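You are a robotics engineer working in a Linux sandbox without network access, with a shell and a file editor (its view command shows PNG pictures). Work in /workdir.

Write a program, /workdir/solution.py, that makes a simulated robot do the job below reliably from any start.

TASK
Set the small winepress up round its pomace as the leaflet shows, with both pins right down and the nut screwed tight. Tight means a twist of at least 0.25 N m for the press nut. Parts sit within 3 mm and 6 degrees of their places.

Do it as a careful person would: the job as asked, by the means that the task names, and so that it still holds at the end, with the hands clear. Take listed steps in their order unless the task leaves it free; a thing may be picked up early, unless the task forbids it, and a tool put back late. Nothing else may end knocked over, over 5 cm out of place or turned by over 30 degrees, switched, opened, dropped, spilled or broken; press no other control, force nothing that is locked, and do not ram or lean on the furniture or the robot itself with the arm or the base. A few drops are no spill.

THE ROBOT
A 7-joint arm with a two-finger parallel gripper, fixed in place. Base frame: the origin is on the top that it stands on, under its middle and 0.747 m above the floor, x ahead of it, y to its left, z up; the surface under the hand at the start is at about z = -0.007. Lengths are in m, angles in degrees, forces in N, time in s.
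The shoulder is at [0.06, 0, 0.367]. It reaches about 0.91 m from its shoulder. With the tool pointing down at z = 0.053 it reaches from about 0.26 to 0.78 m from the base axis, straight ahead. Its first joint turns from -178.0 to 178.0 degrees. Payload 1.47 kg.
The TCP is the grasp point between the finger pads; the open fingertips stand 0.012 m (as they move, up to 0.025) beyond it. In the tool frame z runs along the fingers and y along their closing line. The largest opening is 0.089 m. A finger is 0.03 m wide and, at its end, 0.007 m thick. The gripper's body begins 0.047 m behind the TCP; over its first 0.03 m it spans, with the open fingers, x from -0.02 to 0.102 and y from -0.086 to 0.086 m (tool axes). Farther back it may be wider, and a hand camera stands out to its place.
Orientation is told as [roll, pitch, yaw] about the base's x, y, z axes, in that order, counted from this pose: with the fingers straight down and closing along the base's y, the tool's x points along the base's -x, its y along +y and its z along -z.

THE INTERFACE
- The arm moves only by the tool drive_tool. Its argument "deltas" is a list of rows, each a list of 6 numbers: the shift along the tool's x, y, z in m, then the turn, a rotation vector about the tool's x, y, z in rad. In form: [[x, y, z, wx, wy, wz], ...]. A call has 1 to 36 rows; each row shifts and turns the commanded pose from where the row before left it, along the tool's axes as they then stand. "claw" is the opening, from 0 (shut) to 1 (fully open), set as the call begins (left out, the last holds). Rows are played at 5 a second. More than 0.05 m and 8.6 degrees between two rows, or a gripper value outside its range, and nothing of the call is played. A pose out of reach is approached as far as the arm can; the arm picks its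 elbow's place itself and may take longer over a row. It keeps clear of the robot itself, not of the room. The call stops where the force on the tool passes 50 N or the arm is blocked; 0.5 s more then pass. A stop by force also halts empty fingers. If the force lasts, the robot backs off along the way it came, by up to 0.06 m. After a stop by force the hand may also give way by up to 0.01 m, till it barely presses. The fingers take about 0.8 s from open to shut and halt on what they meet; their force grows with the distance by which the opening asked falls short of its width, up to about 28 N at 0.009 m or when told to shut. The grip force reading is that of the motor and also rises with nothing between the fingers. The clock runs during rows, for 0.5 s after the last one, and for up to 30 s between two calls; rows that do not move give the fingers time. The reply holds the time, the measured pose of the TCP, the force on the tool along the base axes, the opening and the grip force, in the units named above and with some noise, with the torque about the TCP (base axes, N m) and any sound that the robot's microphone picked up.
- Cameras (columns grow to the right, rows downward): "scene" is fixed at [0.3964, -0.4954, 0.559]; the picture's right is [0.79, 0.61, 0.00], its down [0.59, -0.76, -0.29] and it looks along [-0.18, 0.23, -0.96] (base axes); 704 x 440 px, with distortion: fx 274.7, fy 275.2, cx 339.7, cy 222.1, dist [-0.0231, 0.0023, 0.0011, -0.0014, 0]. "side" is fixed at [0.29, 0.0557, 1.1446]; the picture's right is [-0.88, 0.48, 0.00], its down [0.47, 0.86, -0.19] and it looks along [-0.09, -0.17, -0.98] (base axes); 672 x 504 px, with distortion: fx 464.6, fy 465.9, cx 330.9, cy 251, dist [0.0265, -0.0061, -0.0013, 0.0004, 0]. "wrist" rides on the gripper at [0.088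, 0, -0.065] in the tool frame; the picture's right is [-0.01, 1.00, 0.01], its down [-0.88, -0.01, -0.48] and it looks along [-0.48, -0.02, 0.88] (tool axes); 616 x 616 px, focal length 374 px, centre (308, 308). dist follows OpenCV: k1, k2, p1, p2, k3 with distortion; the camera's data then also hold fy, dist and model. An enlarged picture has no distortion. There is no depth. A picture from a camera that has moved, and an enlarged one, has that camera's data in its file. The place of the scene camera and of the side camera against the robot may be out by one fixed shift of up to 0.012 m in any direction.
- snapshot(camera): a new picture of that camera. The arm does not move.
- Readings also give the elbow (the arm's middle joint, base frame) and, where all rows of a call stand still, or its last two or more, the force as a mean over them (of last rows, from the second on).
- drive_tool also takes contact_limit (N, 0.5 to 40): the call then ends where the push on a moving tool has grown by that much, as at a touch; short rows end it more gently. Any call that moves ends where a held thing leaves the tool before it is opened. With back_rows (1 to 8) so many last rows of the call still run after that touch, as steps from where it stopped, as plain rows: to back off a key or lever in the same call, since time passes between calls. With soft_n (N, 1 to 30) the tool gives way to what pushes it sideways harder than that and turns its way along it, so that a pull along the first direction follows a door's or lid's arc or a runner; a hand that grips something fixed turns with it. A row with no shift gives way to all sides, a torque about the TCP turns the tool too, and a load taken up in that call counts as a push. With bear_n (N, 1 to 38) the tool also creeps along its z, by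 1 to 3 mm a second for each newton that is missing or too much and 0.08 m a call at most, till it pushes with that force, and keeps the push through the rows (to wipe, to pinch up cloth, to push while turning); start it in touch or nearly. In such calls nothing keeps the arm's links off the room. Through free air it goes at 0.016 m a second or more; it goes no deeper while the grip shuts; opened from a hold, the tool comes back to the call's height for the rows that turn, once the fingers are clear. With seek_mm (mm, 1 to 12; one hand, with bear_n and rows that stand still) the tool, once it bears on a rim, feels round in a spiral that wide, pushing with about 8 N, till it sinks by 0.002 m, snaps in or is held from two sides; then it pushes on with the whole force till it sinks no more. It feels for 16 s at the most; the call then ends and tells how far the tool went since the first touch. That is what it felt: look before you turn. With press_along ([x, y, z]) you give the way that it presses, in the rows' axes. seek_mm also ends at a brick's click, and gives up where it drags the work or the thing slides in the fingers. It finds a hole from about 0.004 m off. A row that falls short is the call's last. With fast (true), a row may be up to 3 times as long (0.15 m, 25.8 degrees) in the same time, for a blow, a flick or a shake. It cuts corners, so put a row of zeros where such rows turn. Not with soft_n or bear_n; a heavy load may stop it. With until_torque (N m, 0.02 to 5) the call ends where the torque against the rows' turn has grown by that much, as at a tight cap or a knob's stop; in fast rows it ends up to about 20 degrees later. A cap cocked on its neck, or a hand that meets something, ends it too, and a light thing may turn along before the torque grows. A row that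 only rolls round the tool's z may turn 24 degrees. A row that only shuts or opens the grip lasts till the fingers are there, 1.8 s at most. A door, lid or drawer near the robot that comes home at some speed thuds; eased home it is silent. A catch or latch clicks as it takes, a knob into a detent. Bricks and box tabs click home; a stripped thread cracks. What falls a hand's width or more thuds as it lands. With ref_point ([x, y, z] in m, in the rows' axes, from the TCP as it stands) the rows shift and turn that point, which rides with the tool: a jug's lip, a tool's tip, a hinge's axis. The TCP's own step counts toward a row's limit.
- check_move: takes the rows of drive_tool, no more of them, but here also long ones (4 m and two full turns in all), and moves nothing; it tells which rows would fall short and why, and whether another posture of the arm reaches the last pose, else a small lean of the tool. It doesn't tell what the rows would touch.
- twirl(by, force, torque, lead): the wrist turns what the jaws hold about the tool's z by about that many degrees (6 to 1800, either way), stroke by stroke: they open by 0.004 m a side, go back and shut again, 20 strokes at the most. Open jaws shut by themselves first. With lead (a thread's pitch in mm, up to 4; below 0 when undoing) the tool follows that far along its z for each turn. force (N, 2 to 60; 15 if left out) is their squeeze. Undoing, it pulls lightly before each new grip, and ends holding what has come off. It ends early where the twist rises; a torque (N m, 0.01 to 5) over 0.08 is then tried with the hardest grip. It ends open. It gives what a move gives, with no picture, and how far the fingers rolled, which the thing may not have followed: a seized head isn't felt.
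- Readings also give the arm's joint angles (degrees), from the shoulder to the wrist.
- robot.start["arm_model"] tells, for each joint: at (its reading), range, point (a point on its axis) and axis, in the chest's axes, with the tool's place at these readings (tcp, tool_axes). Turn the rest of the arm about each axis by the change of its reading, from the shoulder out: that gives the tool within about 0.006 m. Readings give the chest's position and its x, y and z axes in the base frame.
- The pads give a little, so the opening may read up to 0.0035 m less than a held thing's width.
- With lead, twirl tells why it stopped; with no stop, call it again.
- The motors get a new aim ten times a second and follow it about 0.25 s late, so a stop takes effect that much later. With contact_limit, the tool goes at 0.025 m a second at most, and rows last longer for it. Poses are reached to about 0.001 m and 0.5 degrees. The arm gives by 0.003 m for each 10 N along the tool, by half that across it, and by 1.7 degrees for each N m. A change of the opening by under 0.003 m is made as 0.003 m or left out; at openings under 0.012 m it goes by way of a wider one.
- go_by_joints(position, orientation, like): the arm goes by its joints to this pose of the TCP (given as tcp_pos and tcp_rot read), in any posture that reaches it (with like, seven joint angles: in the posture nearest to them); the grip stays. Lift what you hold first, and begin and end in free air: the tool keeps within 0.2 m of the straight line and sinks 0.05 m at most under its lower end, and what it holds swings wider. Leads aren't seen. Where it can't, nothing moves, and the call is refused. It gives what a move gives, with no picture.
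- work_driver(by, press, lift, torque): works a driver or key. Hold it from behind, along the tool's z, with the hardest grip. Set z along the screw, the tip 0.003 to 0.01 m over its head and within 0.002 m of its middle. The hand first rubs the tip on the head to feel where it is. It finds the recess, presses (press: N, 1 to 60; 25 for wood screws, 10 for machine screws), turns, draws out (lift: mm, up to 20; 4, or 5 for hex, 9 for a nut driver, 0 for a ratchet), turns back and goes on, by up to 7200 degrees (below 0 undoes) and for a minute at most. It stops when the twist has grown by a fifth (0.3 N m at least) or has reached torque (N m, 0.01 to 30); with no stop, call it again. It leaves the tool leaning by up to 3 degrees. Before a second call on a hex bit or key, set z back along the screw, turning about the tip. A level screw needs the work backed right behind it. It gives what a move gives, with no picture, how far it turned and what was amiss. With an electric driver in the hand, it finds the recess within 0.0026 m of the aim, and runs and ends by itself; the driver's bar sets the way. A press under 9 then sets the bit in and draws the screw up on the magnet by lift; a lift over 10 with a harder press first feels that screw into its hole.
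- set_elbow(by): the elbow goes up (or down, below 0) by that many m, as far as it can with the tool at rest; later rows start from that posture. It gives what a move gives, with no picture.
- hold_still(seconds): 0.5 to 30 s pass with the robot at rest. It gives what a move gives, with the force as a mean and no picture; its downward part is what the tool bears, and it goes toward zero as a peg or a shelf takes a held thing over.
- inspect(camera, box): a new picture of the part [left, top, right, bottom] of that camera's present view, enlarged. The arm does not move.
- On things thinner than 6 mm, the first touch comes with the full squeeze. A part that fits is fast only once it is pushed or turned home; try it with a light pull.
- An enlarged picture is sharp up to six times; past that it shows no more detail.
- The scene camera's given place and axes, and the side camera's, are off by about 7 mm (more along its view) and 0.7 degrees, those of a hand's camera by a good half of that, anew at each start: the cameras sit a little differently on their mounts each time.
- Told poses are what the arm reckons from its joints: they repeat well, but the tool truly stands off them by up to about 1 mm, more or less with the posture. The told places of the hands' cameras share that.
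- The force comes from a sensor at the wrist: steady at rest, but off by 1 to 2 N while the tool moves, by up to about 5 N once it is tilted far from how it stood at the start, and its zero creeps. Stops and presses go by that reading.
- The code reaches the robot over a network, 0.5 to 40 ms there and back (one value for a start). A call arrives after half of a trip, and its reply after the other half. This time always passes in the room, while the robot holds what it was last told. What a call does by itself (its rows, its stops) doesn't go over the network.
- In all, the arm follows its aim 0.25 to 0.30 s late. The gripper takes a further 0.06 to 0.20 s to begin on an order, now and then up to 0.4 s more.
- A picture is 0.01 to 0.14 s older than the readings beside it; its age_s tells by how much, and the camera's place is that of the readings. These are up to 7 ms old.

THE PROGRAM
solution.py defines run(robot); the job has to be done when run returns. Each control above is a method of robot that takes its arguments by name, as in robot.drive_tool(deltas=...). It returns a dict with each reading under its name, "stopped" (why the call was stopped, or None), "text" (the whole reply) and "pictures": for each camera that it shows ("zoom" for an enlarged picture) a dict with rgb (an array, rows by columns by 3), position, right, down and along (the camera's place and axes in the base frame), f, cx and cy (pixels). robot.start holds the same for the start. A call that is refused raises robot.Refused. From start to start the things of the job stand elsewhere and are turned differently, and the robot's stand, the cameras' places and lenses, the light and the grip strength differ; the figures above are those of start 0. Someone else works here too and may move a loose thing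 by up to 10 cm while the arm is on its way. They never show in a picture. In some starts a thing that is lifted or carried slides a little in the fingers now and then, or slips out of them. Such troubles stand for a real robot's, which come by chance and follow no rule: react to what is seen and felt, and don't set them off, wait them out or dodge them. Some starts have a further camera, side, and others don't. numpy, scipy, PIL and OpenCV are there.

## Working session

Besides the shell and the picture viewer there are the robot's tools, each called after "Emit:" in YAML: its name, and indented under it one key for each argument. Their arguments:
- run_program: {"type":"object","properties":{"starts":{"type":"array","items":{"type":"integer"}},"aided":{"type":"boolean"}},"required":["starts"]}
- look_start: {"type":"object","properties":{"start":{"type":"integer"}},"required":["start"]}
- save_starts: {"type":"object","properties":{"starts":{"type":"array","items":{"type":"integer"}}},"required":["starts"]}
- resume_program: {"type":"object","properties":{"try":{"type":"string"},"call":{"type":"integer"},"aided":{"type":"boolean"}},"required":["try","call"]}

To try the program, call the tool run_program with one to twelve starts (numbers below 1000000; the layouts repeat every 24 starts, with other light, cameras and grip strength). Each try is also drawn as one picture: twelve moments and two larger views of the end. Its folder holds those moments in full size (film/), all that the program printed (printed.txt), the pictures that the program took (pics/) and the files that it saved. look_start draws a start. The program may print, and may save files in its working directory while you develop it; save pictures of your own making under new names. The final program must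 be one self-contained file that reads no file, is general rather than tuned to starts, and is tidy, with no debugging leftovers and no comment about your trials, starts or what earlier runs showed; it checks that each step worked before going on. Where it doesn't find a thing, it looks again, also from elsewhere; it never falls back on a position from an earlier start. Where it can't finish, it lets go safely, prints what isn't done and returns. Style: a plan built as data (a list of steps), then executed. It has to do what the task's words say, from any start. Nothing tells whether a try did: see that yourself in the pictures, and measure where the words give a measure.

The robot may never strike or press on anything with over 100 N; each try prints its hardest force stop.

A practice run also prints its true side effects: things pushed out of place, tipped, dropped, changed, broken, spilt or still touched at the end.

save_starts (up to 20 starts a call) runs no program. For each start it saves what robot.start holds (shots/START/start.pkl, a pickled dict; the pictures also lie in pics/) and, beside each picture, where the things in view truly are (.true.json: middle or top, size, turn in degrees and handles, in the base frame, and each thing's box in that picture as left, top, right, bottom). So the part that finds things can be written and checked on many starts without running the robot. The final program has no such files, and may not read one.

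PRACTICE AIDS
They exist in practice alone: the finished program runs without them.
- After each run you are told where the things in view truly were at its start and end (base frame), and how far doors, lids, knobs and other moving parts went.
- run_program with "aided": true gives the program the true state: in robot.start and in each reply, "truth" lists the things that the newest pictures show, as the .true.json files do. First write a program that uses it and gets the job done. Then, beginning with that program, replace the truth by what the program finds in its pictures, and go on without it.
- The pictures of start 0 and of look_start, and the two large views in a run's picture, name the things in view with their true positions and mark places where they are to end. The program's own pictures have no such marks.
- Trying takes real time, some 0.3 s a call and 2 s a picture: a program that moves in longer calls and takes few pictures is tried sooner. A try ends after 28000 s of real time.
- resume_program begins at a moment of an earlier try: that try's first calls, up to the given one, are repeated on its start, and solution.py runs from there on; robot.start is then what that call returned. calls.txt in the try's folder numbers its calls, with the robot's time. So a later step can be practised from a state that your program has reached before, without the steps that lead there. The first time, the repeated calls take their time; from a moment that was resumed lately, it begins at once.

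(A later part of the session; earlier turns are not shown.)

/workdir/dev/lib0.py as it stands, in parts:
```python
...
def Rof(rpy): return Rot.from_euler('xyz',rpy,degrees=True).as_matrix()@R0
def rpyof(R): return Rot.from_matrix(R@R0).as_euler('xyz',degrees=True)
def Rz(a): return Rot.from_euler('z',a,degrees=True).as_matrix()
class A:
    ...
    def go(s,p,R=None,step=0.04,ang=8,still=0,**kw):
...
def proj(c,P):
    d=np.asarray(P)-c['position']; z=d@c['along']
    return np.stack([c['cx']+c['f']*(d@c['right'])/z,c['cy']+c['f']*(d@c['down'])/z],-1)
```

View /workdir/dev/a.png

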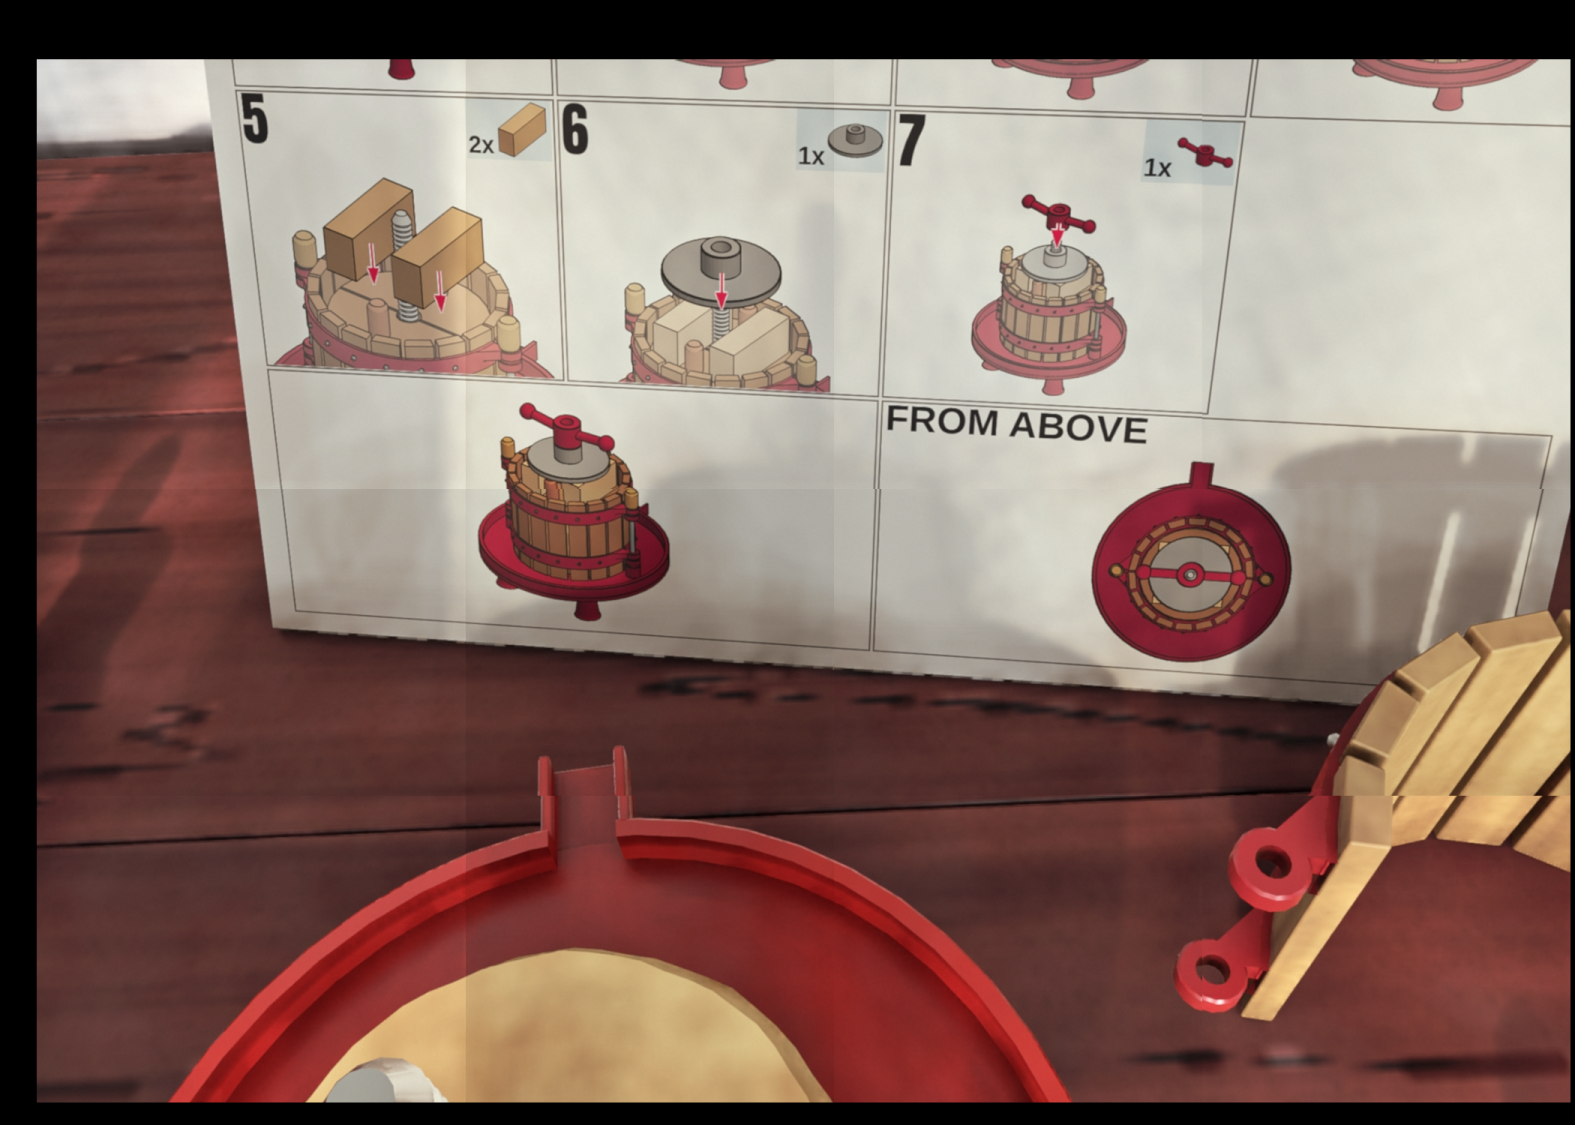

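```bash
cd /workdir; python3 -c "
import pickle
import numpy as np
for i in range(24):
  s=pickle.load(open(f'shots/{i}/start.pkl','rb'))
  import sys; sys.path.insert(0,'dev'); from lib0 import *
  R=Rof(s['tcp_rot']); c=s['pictures']['wrist']
  print(i,round(np.degrees(np.arctan2(s['tcp_pos'][1],s['tcp_pos'][0]-.06))),s['joint angles'],np.round(R.T@(c['position']-s['tcp_pos']),3),np.round(R.T@c['along'],2),c['rgb'].shape[0],s['pictures']['scene']['f'], s['arm_model']['range'][6],s['chest position'])
"
cat >> dev/lib0.py <<'E'
class Kin:
    def __init__(s,start):
        m=start['arm_model']; s.q0=np.radians(m['at']); s.lim=np.radians(m['range'])
        c=np.array(start['chest position']); s.pt=np.array(m['point'])+c; s.ax=np.array(m['axis']); s.ax/=np.linalg.norm(s.ax,axis=1)[:,None]
        s.tcp=np.array(m['tcp'])+c; s.R=np.array(m['tool_axes']).T
    def fk(s,q):
        R=np.eye(3);t=np.zeros(3);P=[];X=[]
        Ms=Rot.from_rotvec(s.ax*(q-s.q0)[:,None]).as_matrix()
        for p,a,M in zip(s.pt,s.ax,Ms):
            P.append(R@p+t);X.append(R@a)
            t=R@(p-M@p)+t;R=R@M
        return R@s.tcp+t,R@s.R,np.array(P),np.array(X)
    def ik(s,p,R):
        az=np.arctan2(p[1],p[0]-.06); yaw=np.arctan2(R[1,0],R[0,0])
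        q=np.array([az,0.2,0,1.6,0,1.3,(az-yaw+np.pi)%(2*np.pi)-np.pi])
        for i in range(60):
            t,Q,P,X=s.fk(q)
            e=np.r_[p-t,0.3*Rot.from_matrix(R@Q.T).as_rotvec(),-0.02*q[2]]
            J=np.r_[np.cross(X,t-P).T,0.3*X.T,[[0,0,0.02,0,0,0,0]]]
            d=np.linalg.solve(J.T@J+1e-4*np.eye(7),J.T@e); d*=min(1,0.3/np.abs(d).max())
            q=np.clip(q+d,*s.lim.T)
        return np.degrees(q),np.linalg.norm(e[:6])
def jgo(a,k,p,R):
    q,e=k.ik(np.array(p),R)
    try:
        a.last=a.r.go_by_joints(position=[float(x) for x in p],orientation=[float(x) for x in rpyof(R)],like=[float(x) for x in q])
    except a.r.Refused as x:
        print('refused',np.round(p,3),np.round(q),e,x); return False
    print('jgo',np.round(p,3),np.round(q),round(e,4),a.last['joint angles'],np.round((a.last['tcp_pos']-np.array(p))*1000,1),a.last['t'],a.last['stopped'])
    a.p=np.array(p,float);a.R=R
    return True
E
cat > dev/t2.py <<'E'
def run(robot):
    a=A(robot); T=robot.start['truth']; k=Kin(robot.start)
    get=lambda n:[t for t in T if t['name']==n]
    c=robot.start['pictures']['wrist']; cp=a.R.T@(c['position']-a.p); ca=a.R.T@c['along']
    D=[]
    def view(tag,P,d,yaw,pitch,half=None):
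        R=Rof([0,pitch,yaw]); P=np.array(P)
        p=P-R@ca*d-R@cp
        if np.linalg.norm(p[:2]-a.p[:2])>0.03 or abs(Rot.from_matrix(R@a.R.T).magnitude())>0.5:
            if a.p[2]<0.3: a.go([a.p[0],a.p[1],0.3])
            if not jgo(a,k,[p[0],p[1],max(p[2],0.3)],R): return
        a.go(p,R,still=1)
        r=robot.snapshot(camera='wrist'); c=r['pictures']['wrist']
        D.append(dict(tag=tag,cam=c,p=a.last['tcp_pos'],rot=a.last['tcp_rot'],q=a.last['joint angles'],zoom=False))
        if half:
            u=proj(c,P); h=half/d*c['f']
            r=robot.inspect(camera='wrist',box=[int(u[0]-h),int(u[1]-h),int(u[0]+h),int(u[1]+h)])
            D.append(dict(tag=tag,cam=r['pictures']['zoom'],p=a.last['tcp_pos'],rot=a.last['tcp_rot'],q=a.last['joint angles'],zoom=True))
    b=np.array(get('press base')[0]['centre']); b[2]=0.08
    for yaw,pitch in [(60,0),(150,0),(240,0),(60,28),(150,28),(240,28),(-70,-20),(60,-20)]:
        view('base',b,0.36,yaw,pitch,0.135)
    view('leaf',[0.545,-0.345,0.035],0.3,-60,0,0.06)
    for n,i,half in [('cage half',0,0.11),('half-moon board',1,0.07),('press block',0,0.06),('pressure plate',0,0.06),('press nut',0,0.075),('locking pin',0,0.09)]:
        t=get(n)[i]; P=np.array(t['centre'])
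        if n=='locking pin': P=(P+get(n)[1]['centre'])/2
        az=np.degrees(np.arctan2(P[1],P[0]-.06))
        for yaw,pitch in [(az+90,28),(az+30,-20),(az+100,-15),(az-90,-15)]:
            view(n,P,0.27 if pitch>0 else 0.36,yaw,pitch,half)
    pickle.dump((D,T),open('views.pkl','wb'))
E
cat dev/lib0.py dev/t2.py > solution.py
```

```text
0 -76 [-82.0, -10.7, 5.4, 134.0, 1.2, 56.7, 102.6] [ 0.087 -0.    -0.064] [-0.48 -0.02  0.88] 616 274.7 [-175.0, 175.0] [0.0001, 0.0, 0.3669]
1 -3 [86.2, -38.9, -70.7, 115.2, -36.9, 81.8, -153.6] [ 0.092 -0.004 -0.064] [-0.47  0.03  0.88] 616 289.2 [-175.0, 175.0] [0.0001, -0.0001, 0.3668]
2 -11 [-97.8, -50.2, 64.0, 121.9, 43.8, 87.0, 132.0] [ 0.093 -0.006 -0.065] [-0.46  0.07  0.89] 616 333.3 [-175.0, 175.0] [-0.0, 0.0001, 0.367]
3 27 [70.8, -25.4, -38.5, 132.7, -16.7, 68.5, -138.7] [ 0.089 -0.004 -0.064] [-0.58 -0.04  0.81] 616 294.8 [-175.0, 175.0] [-0.0, 0.0001, 0.3669]
4 -7 [-94.0, -51.1, 70.9, 129.4, 48.8, 78.4, 134.1] [ 0.088 -0.001 -0.063] [-0.56  0.    0.83] 616 291.1 [-175.0, 175.0] [-0.0001, -0.0001, 0.367]
5 -22 [-52.8, -11.9, 29.8, 132.4, 6.9, 58.1, 152.8] [ 0.088 -0.003 -0.062] [-0.45  0.06  0.89] 616 241.0 [-175.0, 175.0] [0.0, -0.0001, 0.3669]
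6 45 [38.5, 2.8, 6.2, 109.0, -0.3, 68.3, -135.2] [ 0.086  0.002 -0.066] [-0.58 -0.01  0.81] 616 292.7 [-175.0, 175.0] [0.0, 0.0002, 0.3671]
7 -3 [80.9, -45.7, -60.7, 119.7, -38.8, 87.6, -148.4] [ 0.092 -0.005 -0.066] [-0.56 -0.02  0.83] 616 248.3 [-175.0, 175.0] [0.0001, 0.0001, 0.3671]
8 -4 [75.2, -48.1, -60.6, 128.0, -40.8, 83.0, -148.5] [ 0.089 -0.001 -0.064] [-0.51 -0.03  0.86] 616 243.4 [-175.0, 175.0] [0.0, 0.0002, 0.3671]
9 -78 [-84.4, -16.4, 5.4, 124.9, 1.6, 71.4, 100.2] [ 0.085 -0.004 -0.064] [-0.53  0.06  0.85] 616 328.8 [-175.0, 175.0] [-0.0001, 0.0, 0.367]
10 18 [93.1, -30.6, -67.1, 131.0, -31.1, 65.5, -136.6] [ 0.088 -0.006 -0.066] [-0.52 -0.03  0.85] 616 236.7 [-175.0, 175.0] [-0.0001, 0.0001, 0.367]
11 -62 [-68.0, -17.4, 5.8, 129.0, 1.8, 68.3, 116.8] [ 0.087  0.004 -0.067] [-0.55 -0.06  0.83] 616 348.5 [-175.0, 175.0] [0.0, 0.0001, 0.367]
12 -59 [-65.2, -30.6, 5.3, 137.0, 2.9, 73.6, 118.5] [ 0.089  0.005 -0.064] [-0.49  0.03  0.87] 616 275.9 [-175.0, 175.0] [0.0001, 0.0001, 0.3669]
13 -13 [-98.4, -47.6, 63.7, 121.6, 41.5, 85.7, 131.5] [ 0.087  0.004 -0.065] [-0.46 -0.06  0.89] 616 250.8 [-175.0, 175.0] [0.0, -0.0001, 0.367]
14 -24 [-50.1, -12.2, 25.2, 130.8, 5.9, 60.3, 151.6] [ 0.088  0.002 -0.067] [-0.46 -0.03  0.89] 616 276.5 [-175.0, 175.0] [-0.0002, 0.0002, 0.3671]
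15 -43 [-47.8, -6.5, 4.8, 129.0, 0.6, 57.4, 136.8] [ 0.091  0.002 -0.061] [-0.47  0.03  0.88] 616 269.2 [-175.0, 175.0] [0.0001, -0.0, 0.367]
16 -30 [-35.8, -21.8, 4.8, 127.0, 1.9, 74.7, 148.2] [ 0.088 -0.005 -0.061] [-0.51  0.01  0.86] 616 336.1 [-175.0, 175.0] [-0.0001, -0.0001, 0.3669]
17 1 [-92.6, 53.5, 111.9, 129.0, -49.0, 81.7, -138.8] [ 0.089 -0.005 -0.066] [-0.58  0.02  0.81] 616 291.7 [-175.0, 175.0] [0.0001, 0.0002, 0.3669]
18 17 [94.8, -36.6, -64.9, 126.6, -34.1, 74.0, -134.3] [ 0.091 -0.004 -0.065] [-0.5   0.01  0.87] 616 231.6 [-175.0, 175.0] [-0.0001, 0.0, 0.367]
19 -36 [-43.0, -7.4, 7.0, 129.9, 1.1, 57.5, 143.4] [ 0.087 -0.    -0.067] [-0.49  0.02  0.87] 616 338.5 [-175.0, 175.0] [-0.0, 0.0, 0.3669]
20 -9 [-97.6, -53.5, 71.4, 129.5, 50.7, 79.5, 130.4] [ 0.094 -0.001 -0.065] [-0.48  0.05  0.88] 616 308.8 [-175.0, 175.0] [0.0, 0.0003, 0.3672]
21 -21 [-89.9, -50.0, 47.6, 129.7, 34.5, 89.2, 124.8] [ 0.09  -0.004 -0.066] [-0.47  0.06  0.88] 616 297.4 [-175.0, 175.0] [0.0, 0.0001, 0.367]
22 59 [53.3, -0.9, 5.5, 119.1, -0.1, 61.9, -121.2] [ 0.092 -0.002 -0.065] [-0.56  0.03  0.83] 616 276.8 [-175.0, 175.0] [0.0, -0.0002, 0.3669]
23 -66 [-66.8, -0.4, 1.1, 121.7, -0.1, 58.8, 114.4] [ 0.09   0.003 -0.063] [-0.48  0.03  0.87] 616 281.8 [-175.0, 175.0] [-0.0, 0.0001, 0.3669]
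```

Emit:
run_program:
  starts: [2]
  aided: true

```text
start 2: the program ran to its end; ended at 155 s after 151 calls; force stops 0; side effects: none; picture: runs/005_start2/film.png
truly, at the start (base frame, m): press base middle [0.342, -0.197, 0.104], turned -78.0 degrees; cage half middle [0.414, 0.146, 0.05], turned 158.0 degrees; cage half middle [0.444, -0.43, 0.05], turned 86.0 degrees; locking pin middle [0.308, -0.58, 0.059], turned -67.0 degrees; locking pin middle [0.354, -0.56, 0.059], turned -51.0 degrees; half-moon board middle [0.277, -0.002, 0.017], turned -161.0 degrees; press block middle [0.316, 0.286, 0.012], turned -61.0 degrees; half-moon board middle [0.101, -0.456, 0.017], turned 44.0 degrees; press block middle [0.438, 0.289, 0.012], turned -118.0 degrees; pressure plate middle [0.317, -0.427, 0.009], turned -109.0 degrees; press nut middle [0.472, 0.04, 0.01], turned 8.0 degrees; leaflet middle [0.621, -0.255, 0.127], turned -92.0 degrees
truly, at the end (base frame, m): press base middle [0.342, -0.197, 0.104], turned -78.0 degrees; cage half middle [0.414, 0.146, 0.05], turned 158.0 degrees; cage half middle [0.444, -0.43, 0.05], turned 86.0 degrees; locking pin middle [0.308, -0.58, 0.059], turned -67.0 degrees; locking pin middle [0.354, -0.56, 0.059], turned -51.0 degrees; half-moon board middle [0.277, -0.002, 0.017], turned -161.0 degrees; press block middle [0.316, 0.286, 0.012], turned -61.0 degrees; half-moon board middle [0.101, -0.456, 0.017], turned 44.0 degrees; press block middle [0.438, 0.289, 0.012], turned -118.0 degrees; pressure plate middle [0.317, -0.427, 0.009], turned -109.0 degrees; press nut middle [0.472, 0.04, 0.01], turned 8.0 degrees; pin block middle [0.332, -0.57, 0.015], turned 23.0 degrees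; leaflet middle [0.621, -0.255, 0.127], turned -92.0 degrees; must jug middle [0.813, -0.617, 0.08], turned 36.0 degrees
 161.  22.  52. 110.] 0.0 [-23.4, -42.0, 0.6, 160.8, 22.3, 52.4, 109.2] [-0.2 -0.1 -0.3] 128.6 None
go [ 0.3567 -0.0645  0.2242] err [-0.8 -0.4 -0.4] [0.  0.  0.2] F [0.2, 0.3, 0.2] o 0.0887 None [-19.6, -31.9, -0.4, 168.1, 28.6, 35.7, 102.2]
go [ 0.3567 -0.0645  0.3   ] err [-0.1  0.2  0.6] [-0.1 -0.2  0.1] F [0.2, 0.3, 0.4] o 0.0887 None [-23.9, -42.2, 1.2, 160.7, 22.5, 52.7, 109.0]
jgo [ 0.526 -0.086  0.3  ] [-16.   8.   0. 111.  14.  69.  52.] 0.0 [-16.6, 8.1, 0.5, 111.1, 13.3, 69.3, 52.7] [0.3 0.2 0. ] 132.6 None
go [ 0.5256 -0.0856  0.2369] err [-0.5  0.5 -0.3] [-0.2 -0.1 -0.1] F [0.2, 0.3, 0.2] o 0.0887 None [-16.2, 12.3, 0.6, 116.6, 14.5, 59.7, 50.6]
go [ 0.5256 -0.0856  0.3   ] err [-0.4  0.4 -0.4] [-0.3 -0.1 -0.1] F [0.2, 0.3, -0.2] o 0.0887 None [-16.2, 7.9, 0.1, 111.5, 13.4, 69.0, 52.7]
jgo [0.441 0.173 0.3  ] [ 31.  -3.   0. 125. -15.  66. -57.] 0.0 [28.8, -3.3, 2.5, 124.9, -14.9, 65.7, -57.4] [-0.  -0.1  0.2] 137.8 None
go [0.441  0.173  0.2369] err [-0.6  0.4 -0.1] [-0.1 -0.1  0.1] F [0.1, 0.1, 0.1] o 0.0887 None [28.3, 1.9, 2.6, 130.1, -16.8, 55.7, -54.3]
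go [0.441 0.173 0.3  ] err [-0.6  0.  -0.2] [-0.1 -0.1  0.1] F [0.0, -0.1, 0.0] o 0.0887 None [28.3, -3.4, 3.0, 125.1, -14.8, 65.6, -57.4]
jgo [ 0.386 -0.557  0.3  ] [-50.  43.  -0.  62. -27.  83. 110.] 0.0 [-50.2, 43.2, 0.0, 61.8, -27.0, 83.2, 109.5] [-0.6  0.1 -0.1] 144.0 None
go [ 0.3855 -0.5574  0.2274] err [-0.1  0.1 -0.5] [ 0.2 -0.1  0.1] F [0.3, 0.2, 0.0] o 0.0887 None [-50.0, 46.1, -1.1, 68.7, -27.2, 74.2, 113.3]
go [ 0.3855 -0.5574  0.3   ] err [-0.3  0.3 -0.3] [ 0.3 -0.3  0.2] F [0.2, 0.4, -0.4] o 0.0887 None [-49.1, 43.1, -1.9, 62.1, -25.7, 82.8, 108.9]
jgo [ 0.194 -0.497  0.3  ] [-79.   1.   0. 125.  21.  41. 121.] 0.0 [-73.6, 1.3, -5.7, 124.9, 21.6, 41.3, 120.6] [-0.5 -0.   0. ] 148.2 None
go [ 0.1935 -0.4971  0.2732] err [ 0.1  0.4 -0.6] [ 0.1  0.1 -0. ] F [0.2, 0.3, 0.1] o 0.0887 None [-73.2, 3.7, -5.7, 126.8, 23.7, 37.4, 118.4]
go [ 0.1935 -0.4971  0.3   ] err [-0.  -0.1  0.1] [ 0.1  0.1 -0. ] F [-0.1, 0.3, 0.2] o 0.0887 None [-72.9, 1.4, -6.3, 124.9, 21.4, 41.3, 120.8]
refused [ 0.231 -0.663  0.3  ] [-81.  60.   0.  31.  13.  95.  65.] 0.011337169835648805 it found no way there; nothing moved
jgo [ 0.446 -0.496  0.3  ] [-47.  37.   0.  69. -15.  78. -69.] 0.0 [-47.1, 36.8, 0.3, 69.9, -14.8, 78.1, -68.7] [-0.3  0.1  0.4] 154.4 None
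go [ 0.4455 -0.4957  0.2859] err [-0.3 -0.   0.2] [-0.  -0.1 -0. ] F [0.2, 0.2, 0.1] o 0.0887 None [-47.2, 37.3, 0.3, 71.4, -14.8, 76.2, -68.2]
```

```bash
cd /workdir; grep -c . runs/005_start2/printed.txt; grep refused runs/005_start2/printed.txt; ls runs/005_start2; python3 - <<'E'
import pickle,cv2,numpy as np
D,T=pickle.load(open('runs/005_start2/views.pkl','rb'))
print([(i,d['tag']) for i,d in enumerate(D) if d['zoom']])
def M(idx,cols,w,out):
    ims=[cv2.putText(cv2.resize(D[i]['cam']['rgb'][:,:,::-1].copy(),(w,w),interpolation=cv2.INTER_AREA),str(i),(3,15),0,.5,(0,255,255)) for i in idx]
    while len(ims)%cols: ims.append(ims[0]*0)
    cv2.imwrite(out,np.vstack([np.hstack(ims[i:i+cols]) for i in range(0,len(ims),cols)]))
Z=[i for i,d in enumerate(D) if d['zoom']]
M([i for i in Z if D[i]['tag'] in('base','leaf','cage half')],4,440,'dev/a.png')
M([i for i in Z if D[i]['tag'] not in('base','leaf','cage half')],5,340,'dev/b.png')
E
```

```text
89
refused [ 0.303 -0.154  0.338] [-33. -66.   0. 171.   2.  47.  -4.] 3.152243455387629e-16 it found no way there; nothing moved
refused [ 0.231 -0.663  0.3  ] [-81.  60.   0.  31.  13.  95.  65.] 0.011337169835648805 it found no way there; nothing moved
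calls.txt
film
film.png
pics
printed.txt
solution.py
views.pkl
[(1, 'base'), (3, 'base'), (5, 'base'), (7, 'base'), (9, 'base'), (11, 'base'), (13, 'base'), (15, 'leaf'), (17, 'cage half'), (19, 'cage half'), (21, 'cage half'), (23, 'cage half'), (25, 'half-moon board'), (27, 'half-moon board'), (29, 'half-moon board'), (31, 'half-moon board'), (33, 'press block'), (35, 'press block'), (37, 'press block'), (39, 'press block'), (41, 'pressure plate'), (43, 'pressure plate'), (45, 'pressure plate'), (47, 'pressure plate'), (49, 'press nut'), (51, 'press nut'), (53, 'press nut'), (55, 'press nut'), (57, 'locking pin'), (59, 'locking pin'), (61, 'locking pin')]
```

View /workdir/dev/a.png

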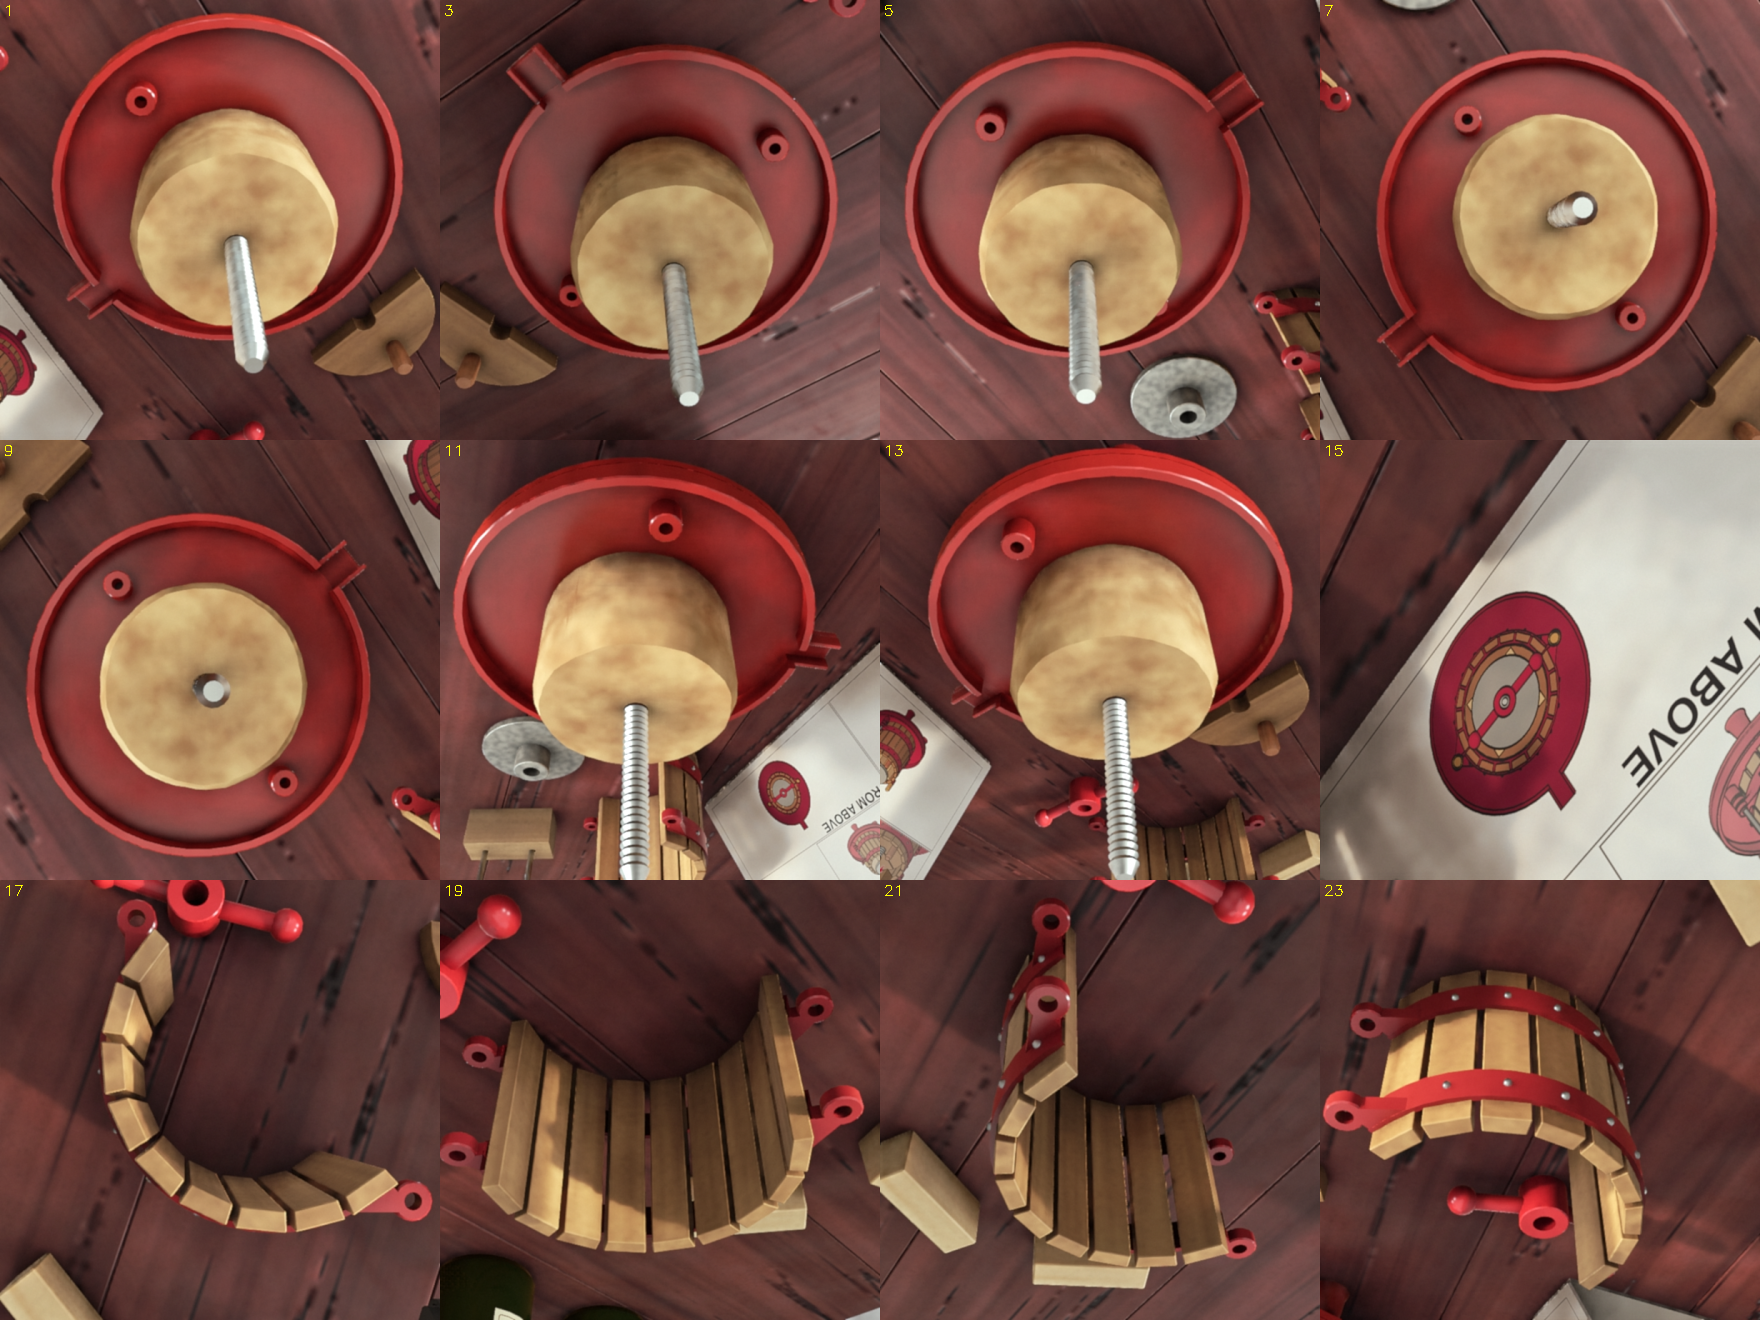

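View /workdir/dev/b.png

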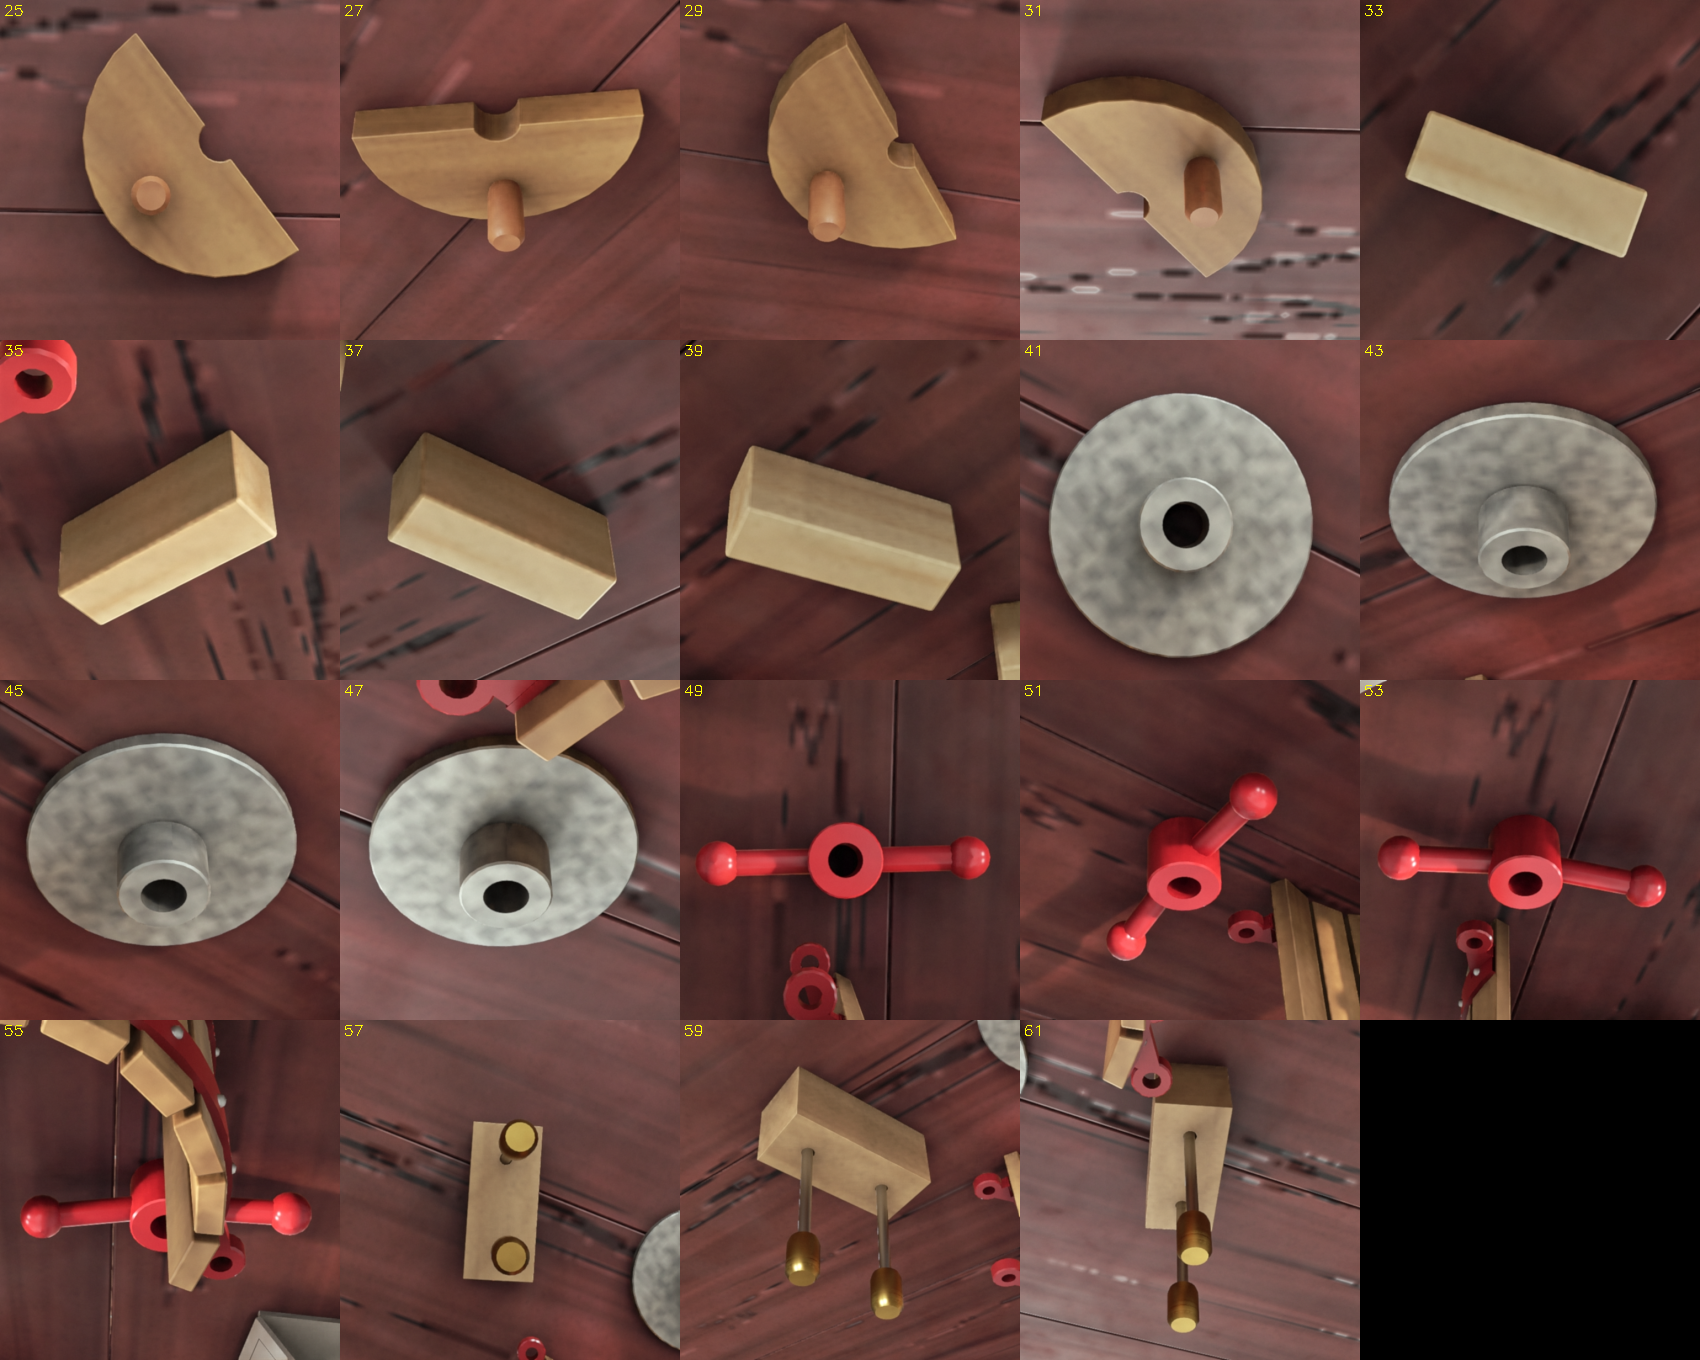

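```bash
cd /workdir; cat > dev/cal0.py <<'E'
import pickle,cv2,numpy as np,sys,itertools
sys.path.insert(0,'/workdir/dev')
from lib0 import *
from scipy.optimize import least_squares
D,T=pickle.load(open('runs/005_start2/views.pkl','rb'))
V=[d for d in D if not d['zoom']]
def axes(c):
    R=np.array([c['right'],c['down'],c['along']]).T; u,s,v=np.linalg.svd(R); return u@v
sift=cv2.SIFT_create(3000,contrastThreshold=0.01)
for d in V:
    c=d['cam']; R=axes(c); mid=c['position']+c['along']*(-0.005-c['position'][2])/c['along'][2]
    s=0.001;n=700
    K=np.array([[c['f'],0,c['cx']-.5],[0,c['f'],c['cy']-.5],[0,0,1]])
    H=K@R.T@np.array([[s,0,mid[0]-s*n/2-c['position'][0]],[0,s,mid[1]-s*n/2-c['position'][1]],[0,0,-0.005-c['position'][2]]])
    g=cv2.warpPerspective(cv2.cvtColor(c['rgb'],cv2.COLOR_RGB2GRAY),H,(n,n),flags=cv2.INTER_CUBIC|cv2.WARP_INVERSE_MAP)
    kp,de=sift.detectAndCompute(g,None); uv=np.array([k.pt for k in kp])
    d['xy']=uv*s+mid[:2]-s*n/2; d['de']=de
    d['uv']=cv2.perspectiveTransform(uv[None],H)[0]-[c['cx']-.5,c['cy']-.5]; d['R']=R
M=[]
for i,j in itertools.combinations(range(len(V)),2):
    a,b=V[i],V[j]
    for m,n in cv2.BFMatcher().knnMatch(a['de'],b['de'],2):
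        if m.distance<0.7*n.distance and np.linalg.norm(a['xy'][m.queryIdx]-b['xy'][m.trainIdx])<0.025:
            M.append((i,j,*a['uv'][m.queryIdx],*b['uv'][m.trainIdx]))
M=np.array(M); print(len(M))
Rs=np.array([d['R'] for d in V]); Ps=np.array([d['cam']['position'] for d in V]); f=V[0]['cam']['f']
pickle.dump((M,Rs,Ps,f),open('dev/m.pkl','wb'))
E
python3 dev/cal0.py
cat > dev/cal1.py <<'E'
import pickle,cv2,numpy as np,sys,itertools
sys.path.insert(0,'/workdir/dev')
from lib0 import *
from scipy.optimize import least_squares
np.set_printoptions(suppress=True,precision=2,linewidth=150)
M,Rs,Ps,f=pickle.load(open('dev/m.pkl','rb'))
def cams(x):
    R=Rs@Rot.from_rotvec(x[3:6]).as_matrix(); P=Ps+Rs@x[:3]
    if len(x)>10:
        y=x[10:].reshape(-1,6); P=P+y[:,:3]; R=Rot.from_rotvec(y[:,3:]).as_matrix()@R
    return R,P
def res(x):
    if len(x)==7:x=np.r_[x,0,0,0]
    R,P=cams(x); o=[]
    for k in (0,1):
        i=M[:,k].astype(int); r=np.c_[(M[:,2+2*k:4+2*k]-x[8:10]*1000)/f/(1+x[7]),np.ones(len(M))]
        r=np.einsum('nij,nj->ni',R[i],r); o.append(P[i]+r*((x[6]-P[i,2])/r[:,2])[:,None])
    e=(o[0]-o[1])[:,:2].ravel()*1000
    if len(x)>10: e=np.r_[e,x[10:]*1000*0.4,x[7:10]*1e4]
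    return e
s=least_squares(res,np.zeros(7),loss='soft_l1',f_scale=.5,x_scale=1e-3);s=least_squares(res,s.x,loss='cauchy',f_scale=.5,x_scale=1e-3); print(s.x*1000,np.median(abs(s.fun)))
M=M[np.linalg.norm(s.fun.reshape(-1,2),axis=1)<3][::2]
s2=least_squares(res,np.r_[s.x,0,0,0],loss='cauchy',f_scale=.5,x_scale=1e-3); print(s2.x*1000,np.median(abs(s2.fun)))
s3=least_squares(res,np.r_[s.x,0,0,0,np.zeros(6*len(Rs))],loss='soft_l1',f_scale=.4,x_scale=1e-3,max_nfev=12); print(s3.x[:10]*1000,np.median(abs(s3.fun)))
print(np.c_[s3.x[10:].reshape(-1,6)*1000,Ps][::2])
pickle.dump((cams(s3.x),s3.x[6]),open('dev/cams.pkl','wb'))
E
python3 dev/cal1.py
```

```text
13800
[ 2.54 -1.82 -0.04 12.1  -0.71  2.45 -4.78] 0.7562620152721313
[ 2.54 -1.74  0.27 12.75 -0.37  2.36 -4.77 -1.06  0.11 -0.24] 0.513831436730991
[ 3.27 -2.34  2.27 11.8  -0.52  3.04 -4.66 -0.01  0.27  0.02] 0.21966921796134908
[[-0.11  0.41 -0.43 -0.49  0.25 -0.56  0.28 -0.35  0.4 ]
 [-0.04 -0.61 -0.76 -0.67  2.13 -0.65  0.4  -0.04  0.4 ]
 [-1.    0.15 -1.08  0.48  1.34 -0.58  0.32 -0.19  0.44]
 [ 0.21  0.67 -0.35  0.66  1.37 -0.58  0.23 -0.44  0.32]
 [ 0.31 -1.74  0.73 -0.06 -1.15  0.47  0.43  0.16  0.32]
 [-0.17 -1.49  0.17 -1.08  0.18  0.28  0.56 -0.04  0.32]
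 [ 1.85  1.58  0.12  1.43  1.26  0.58  0.11 -0.47  0.29]
 [ 1.88  2.07 -0.03  1.72  0.69  0.44 -0.13 -0.54  0.28]
 [ 0.82 -2.22  0.12 -0.02 -0.91  0.41  0.33  0.3   0.28]
 [ 0.28 -2.29  0.25 -1.    0.3   0.25  0.53  0.18  0.28]
 [ 0.35  0.67  0.38  3.39 -0.34 -0.19  0.33 -0.44  0.28]
 [ 0.25  2.11  0.3   0.48  0.38  0.08  0.15 -0.6   0.27]
 [-0.47 -0.86  0.43  0.   -0.14  0.84  0.49  0.05  0.28]
 [-0.79 -1.07  0.34  0.17  0.32  0.57  0.56 -0.19  0.28]
 [-0.2   2.62 -0.35 -0.07 -0.2  -0.35  0.34 -0.58  0.33]
 [-1.43  2.79 -0.45  0.33  0.17 -0.5   0.54 -0.44  0.33]]
```

```bash
cd /workdir; cat > dev/cal1.py <<'E'
import pickle,cv2,numpy as np,sys,itertools
sys.path.insert(0,'/workdir/dev')
from lib0 import *
from scipy.optimize import least_squares
np.set_printoptions(suppress=True,precision=2,linewidth=150)
M,Rs,Ps,f=pickle.load(open('dev/m.pkl','rb'))
def cams(x):
    R=Rs@Rot.from_rotvec(x[3:6]).as_matrix(); P=Ps+Rs@x[:3]
    if len(x)>10:
        y=x[10:].reshape(-1,6); P=P+y[:,:3]; R=Rot.from_rotvec(y[:,3:]).as_matrix()@R
    return R,P
def res(x):
    if len(x)==7:x=np.r_[x,0,0,0]
    R,P=cams(x); F=f*(1+x[7])
    i=M[:,0].astype(int);j=M[:,1].astype(int); r=np.c_[(M[:,2:4]-x[8:10]*1000)/F,np.ones(len(M))]
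    r=np.einsum('nij,nj->ni',R[i],r); X=P[i]+r*((x[6]-P[i,2])/r[:,2])[:,None]
    q=np.einsum('nij,ni->nj',R[j],X-P[j]); e=(q[:,:2]/q[:,2:]*F+x[8:10]*1000-M[:,4:6]).ravel()
    if len(x)>10: e=np.r_[e,x[10:]*1000*0.4,x[7:10]*1e4]
    return e
s=least_squares(res,np.zeros(7),loss='soft_l1',f_scale=.5,x_scale=1e-3);s=least_squares(res,s.x,loss='cauchy',f_scale=.5,x_scale=1e-3); print(s.x*1000,np.median(abs(s.fun)))
M=M[np.linalg.norm(s.fun.reshape(-1,2),axis=1)<3][::2]
s2=least_squares(res,np.r_[s.x,0,0,0],loss='cauchy',f_scale=.5,x_scale=1e-3); print(s2.x*1000,np.median(abs(s2.fun)))
s3=least_squares(res,np.r_[s.x,0,0,0,np.zeros(6*len(Rs))],loss='soft_l1',f_scale=.4,x_scale=1e-3,max_nfev=12); print(s3.x[:10]*1000,np.median(abs(s3.fun)))
print(np.c_[s3.x[10:].reshape(-1,6)*1000,Ps][::2])
pickle.dump((cams(s3.x),s3.x[6]),open('dev/cams.pkl','wb'))
E
python3 dev/cal1.py
```

```text
[ 2.55 -1.82 -0.1  12.08 -0.69  2.26 -4.74] 0.8093791503855599
[ 2.45 -1.72  0.29 12.84 -0.52  2.25 -4.81 -1.14 -0.04 -0.2 ] 0.5351898930295107
[ 2.64 -2.14  0.18 11.7  -0.31  2.53 -5.07 -0.01  0.13  0.05] 0.2582504424900094
[[-0.29  0.06  0.05 -0.7   0.48 -0.36  0.28 -0.35  0.4 ]
 [ 0.52 -0.66 -0.29 -0.68  1.75 -0.73  0.4  -0.04  0.4 ]
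 [-0.28  0.04 -0.44  0.28  1.46 -0.33  0.32 -0.19  0.44]
 [ 0.05  0.16  0.02  0.56  1.77 -0.23  0.23 -0.44  0.32]
 [ 0.42 -0.05  0.47  0.13 -1.09  0.65  0.43  0.16  0.32]
 [ 0.04  0.05  0.39 -1.13 -0.28  0.28  0.56 -0.04  0.32]
 [ 0.12 -0.05 -0.17  0.85  0.98  0.25  0.11 -0.47  0.29]
 [-0.15  0.15 -0.13  1.76  0.5   0.07 -0.13 -0.54  0.28]
 [ 0.39  0.39 -0.35 -0.48 -0.75  0.66  0.33  0.3   0.28]
 [ 0.08  0.11  0.25 -0.8  -0.13  0.18  0.53  0.18  0.28]
 [-0.15 -0.57  0.09  2.43 -1.04  0.17  0.33 -0.44  0.28]
 [-0.42 -0.01 -0.07  1.15 -0.26 -0.02  0.15 -0.6   0.27]
 [-0.01  0.13 -0.18  0.4  -0.09  0.5   0.49  0.05  0.28]
 [-0.25 -0.14 -0.01  0.35  0.43  0.2   0.56 -0.19  0.28]
 [-0.34  0.17 -0.37 -0.59 -0.38 -0.34  0.34 -0.58  0.33]
 [-0.51 -0.1  -0.19 -0.18 -0.13 -0.62  0.54 -0.44  0.33]]
```

```bash
mkdir -p /workdir/src; cd /workdir; cat > dev/meas.py <<'E'
import pickle,cv2,numpy as np,sys
sys.path.insert(0,'/workdir/dev')
from lib0 import *
np.set_printoptions(suppress=True,precision=2,linewidth=150)
D,T=pickle.load(open('/workdir/runs/005_start2/views.pkl','rb'))
(Rs,Ps),tz=pickle.load(open('/workdir/dev/cams.pkl','rb'))
for i,d in enumerate(D): d['R']=Rs[i//2]; d['P']=Ps[i//2]
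def ray(i,uv,w):
    d=D[i];c=d['cam'];u=np.array(uv)*616/w
    r=d['R']@np.array([(u[0]-c['cx'])/c['f'],(u[1]-c['cy'])/c['f'],1]); return d['P'],r/np.linalg.norm(r)
def tri(obs,w):
    A=np.zeros((3,3));b=np.zeros(3);L=[ray(i,(u%w,v%w),w) for i,u,v in obs]
    for p,r in L: M=np.eye(3)-np.outer(r,r);A+=M;b+=M@p
    X=np.linalg.solve(A,b); return X,max(np.linalg.norm(np.cross(X-p,r)) for p,r in L)
def show(name,n,k,obs,w):
    t=[t for t in T if t['name']==n][k]; X,e=tri(obs,w)
    print(name,Rz(-t['yaw'])@(X-[*t['centre'][:2],tz])*1000,round(e*1000,1))
if __name__=='__main__':
  b='press base'
  show('tip',b,0,[(3,689,398),(5,1086,396),(7,1583,208),(9,213,690)],440)
  show('sockA',b,0,[(1,141,101),(7,1467,119),(9,284,782),(13,1017,546)],440)
  show('sockB',b,0,[(3,775,148),(5,990,127),(7,1632,317),(9,117,584),(11,665,527)],440)
  show('pomtop',b,0,[(1,236,243),(3,674,271),(5,1082,269),(11,636,710),(13,1115,704)],440)
  c='cage half'
  show('lugA up',c,0,[(17,137,917),(19,842,1109),(21,1047,1004),(23,1343,1114)],440)
  show('lugA lo',c,0,[(19,814,1009),(21,1050,921),(23,1367,1024)],440)
  show('lugB up',c,0,[(17,413,1201),(19,457,1155),(21,1241,1248)],440)
  show('lugB lo',c,0,[(19,479,1056),(21,1220,1155)],440)
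  show('lugA up',c,0,[(17,137,917),(19,457,1155),(21,1047,1004)],440)
  show('lugA lo',c,0,[(19,479,1056),(21,1050,921)],440)
  show('lugB up',c,0,[(17,413,1201),(19,842,1109),(21,1241,1248),(23,1343,1114)],440)
  show('lugB lo',c,0,[(19,814,1009),(21,1220,1155),(23,1367,1024)],440)
  h='half-moon board'
  show('knob',h,1,[(25,151,193),(27,507,242),(29,826,232),(31,1204,215)],340)
  show('cornerA',h,1,[(25,136,34),(27,353,138),(29,847,42),(31,1206,277)],340)
  show('cornerB',h,1,[(25,298,250),(27,643,115),(29,956,239),(31,1043,120)],340)
  n='press nut'
  show('ball',n,0,[(49,718,862),(51,1253,796),(53,1400,857)],340)
  show('top',n,0,[(49,845,860),(51,1184,886),(53,1525,883)],340)
  show('pin',"locking pin",0,[(57,519,1137),(59,803,1275),(61,1183,1324)],340)
  show('pin',"locking pin",0,[(57,519,1137),(59,803,1275),(61,1195,1256)],340)
E
python3 dev/meas.py
python3 - <<'E'
import cv2,numpy as np,sys
sys.path.insert(0,'/workdir/dev')
from meas import *
im=D[15]['cam']['rgb'][:,:,::-1]
L=cv2.imread('/workdir/dev/leaf.png')
a=cv2.resize(L[600:900,1440:1740],(700,700),interpolation=cv2.INTER_CUBIC)
b=cv2.resize(L[530:830,620:920],(700,700),interpolation=cv2.INTER_CUBIC)
cv2.imwrite('/workdir/dev/a.png',np.hstack([a,b]))
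E
```

```text
tip [  0.25 -12.83 217.55] 0.5
sockA [ 85.22 -13.77  59.47] 0.4
sockB [-47.2  -14.44  44.14] 132.6
pomtop [  0.65 -12.81 117.29] 0.9
lugA up [ 2.51 33.   82.15] 87.2
lugA lo [ 33.71  24.71 -16.74] 96.2
lugB up [  2.55  57.85 161.96] 65.4
lugB lo [-33.85  87.11 128.18] 25.4
lugA up [-86.15  31.92  90.67] 0.6
lugA lo [-86.26  31.19  24.48] 0.1
lugB up [84.43 32.23 98.61] 0.5
lugB lo [83.71 32.21 34.  ] 0.4
knob [-0.25 -7.59 44.33] 1.0
cornerA [-57.8   29.62  15.05] 0.8
cornerB [57.48 28.71 15.36] 0.4
ball [ 40.45  29.47 -41.51] 43.5
top [ 0.38 -0.76 27.19] 0.2
pin [ -1.08  -1.48 122.69] 0.5
pin [  4.43   6.13 103.26] 13.7
```

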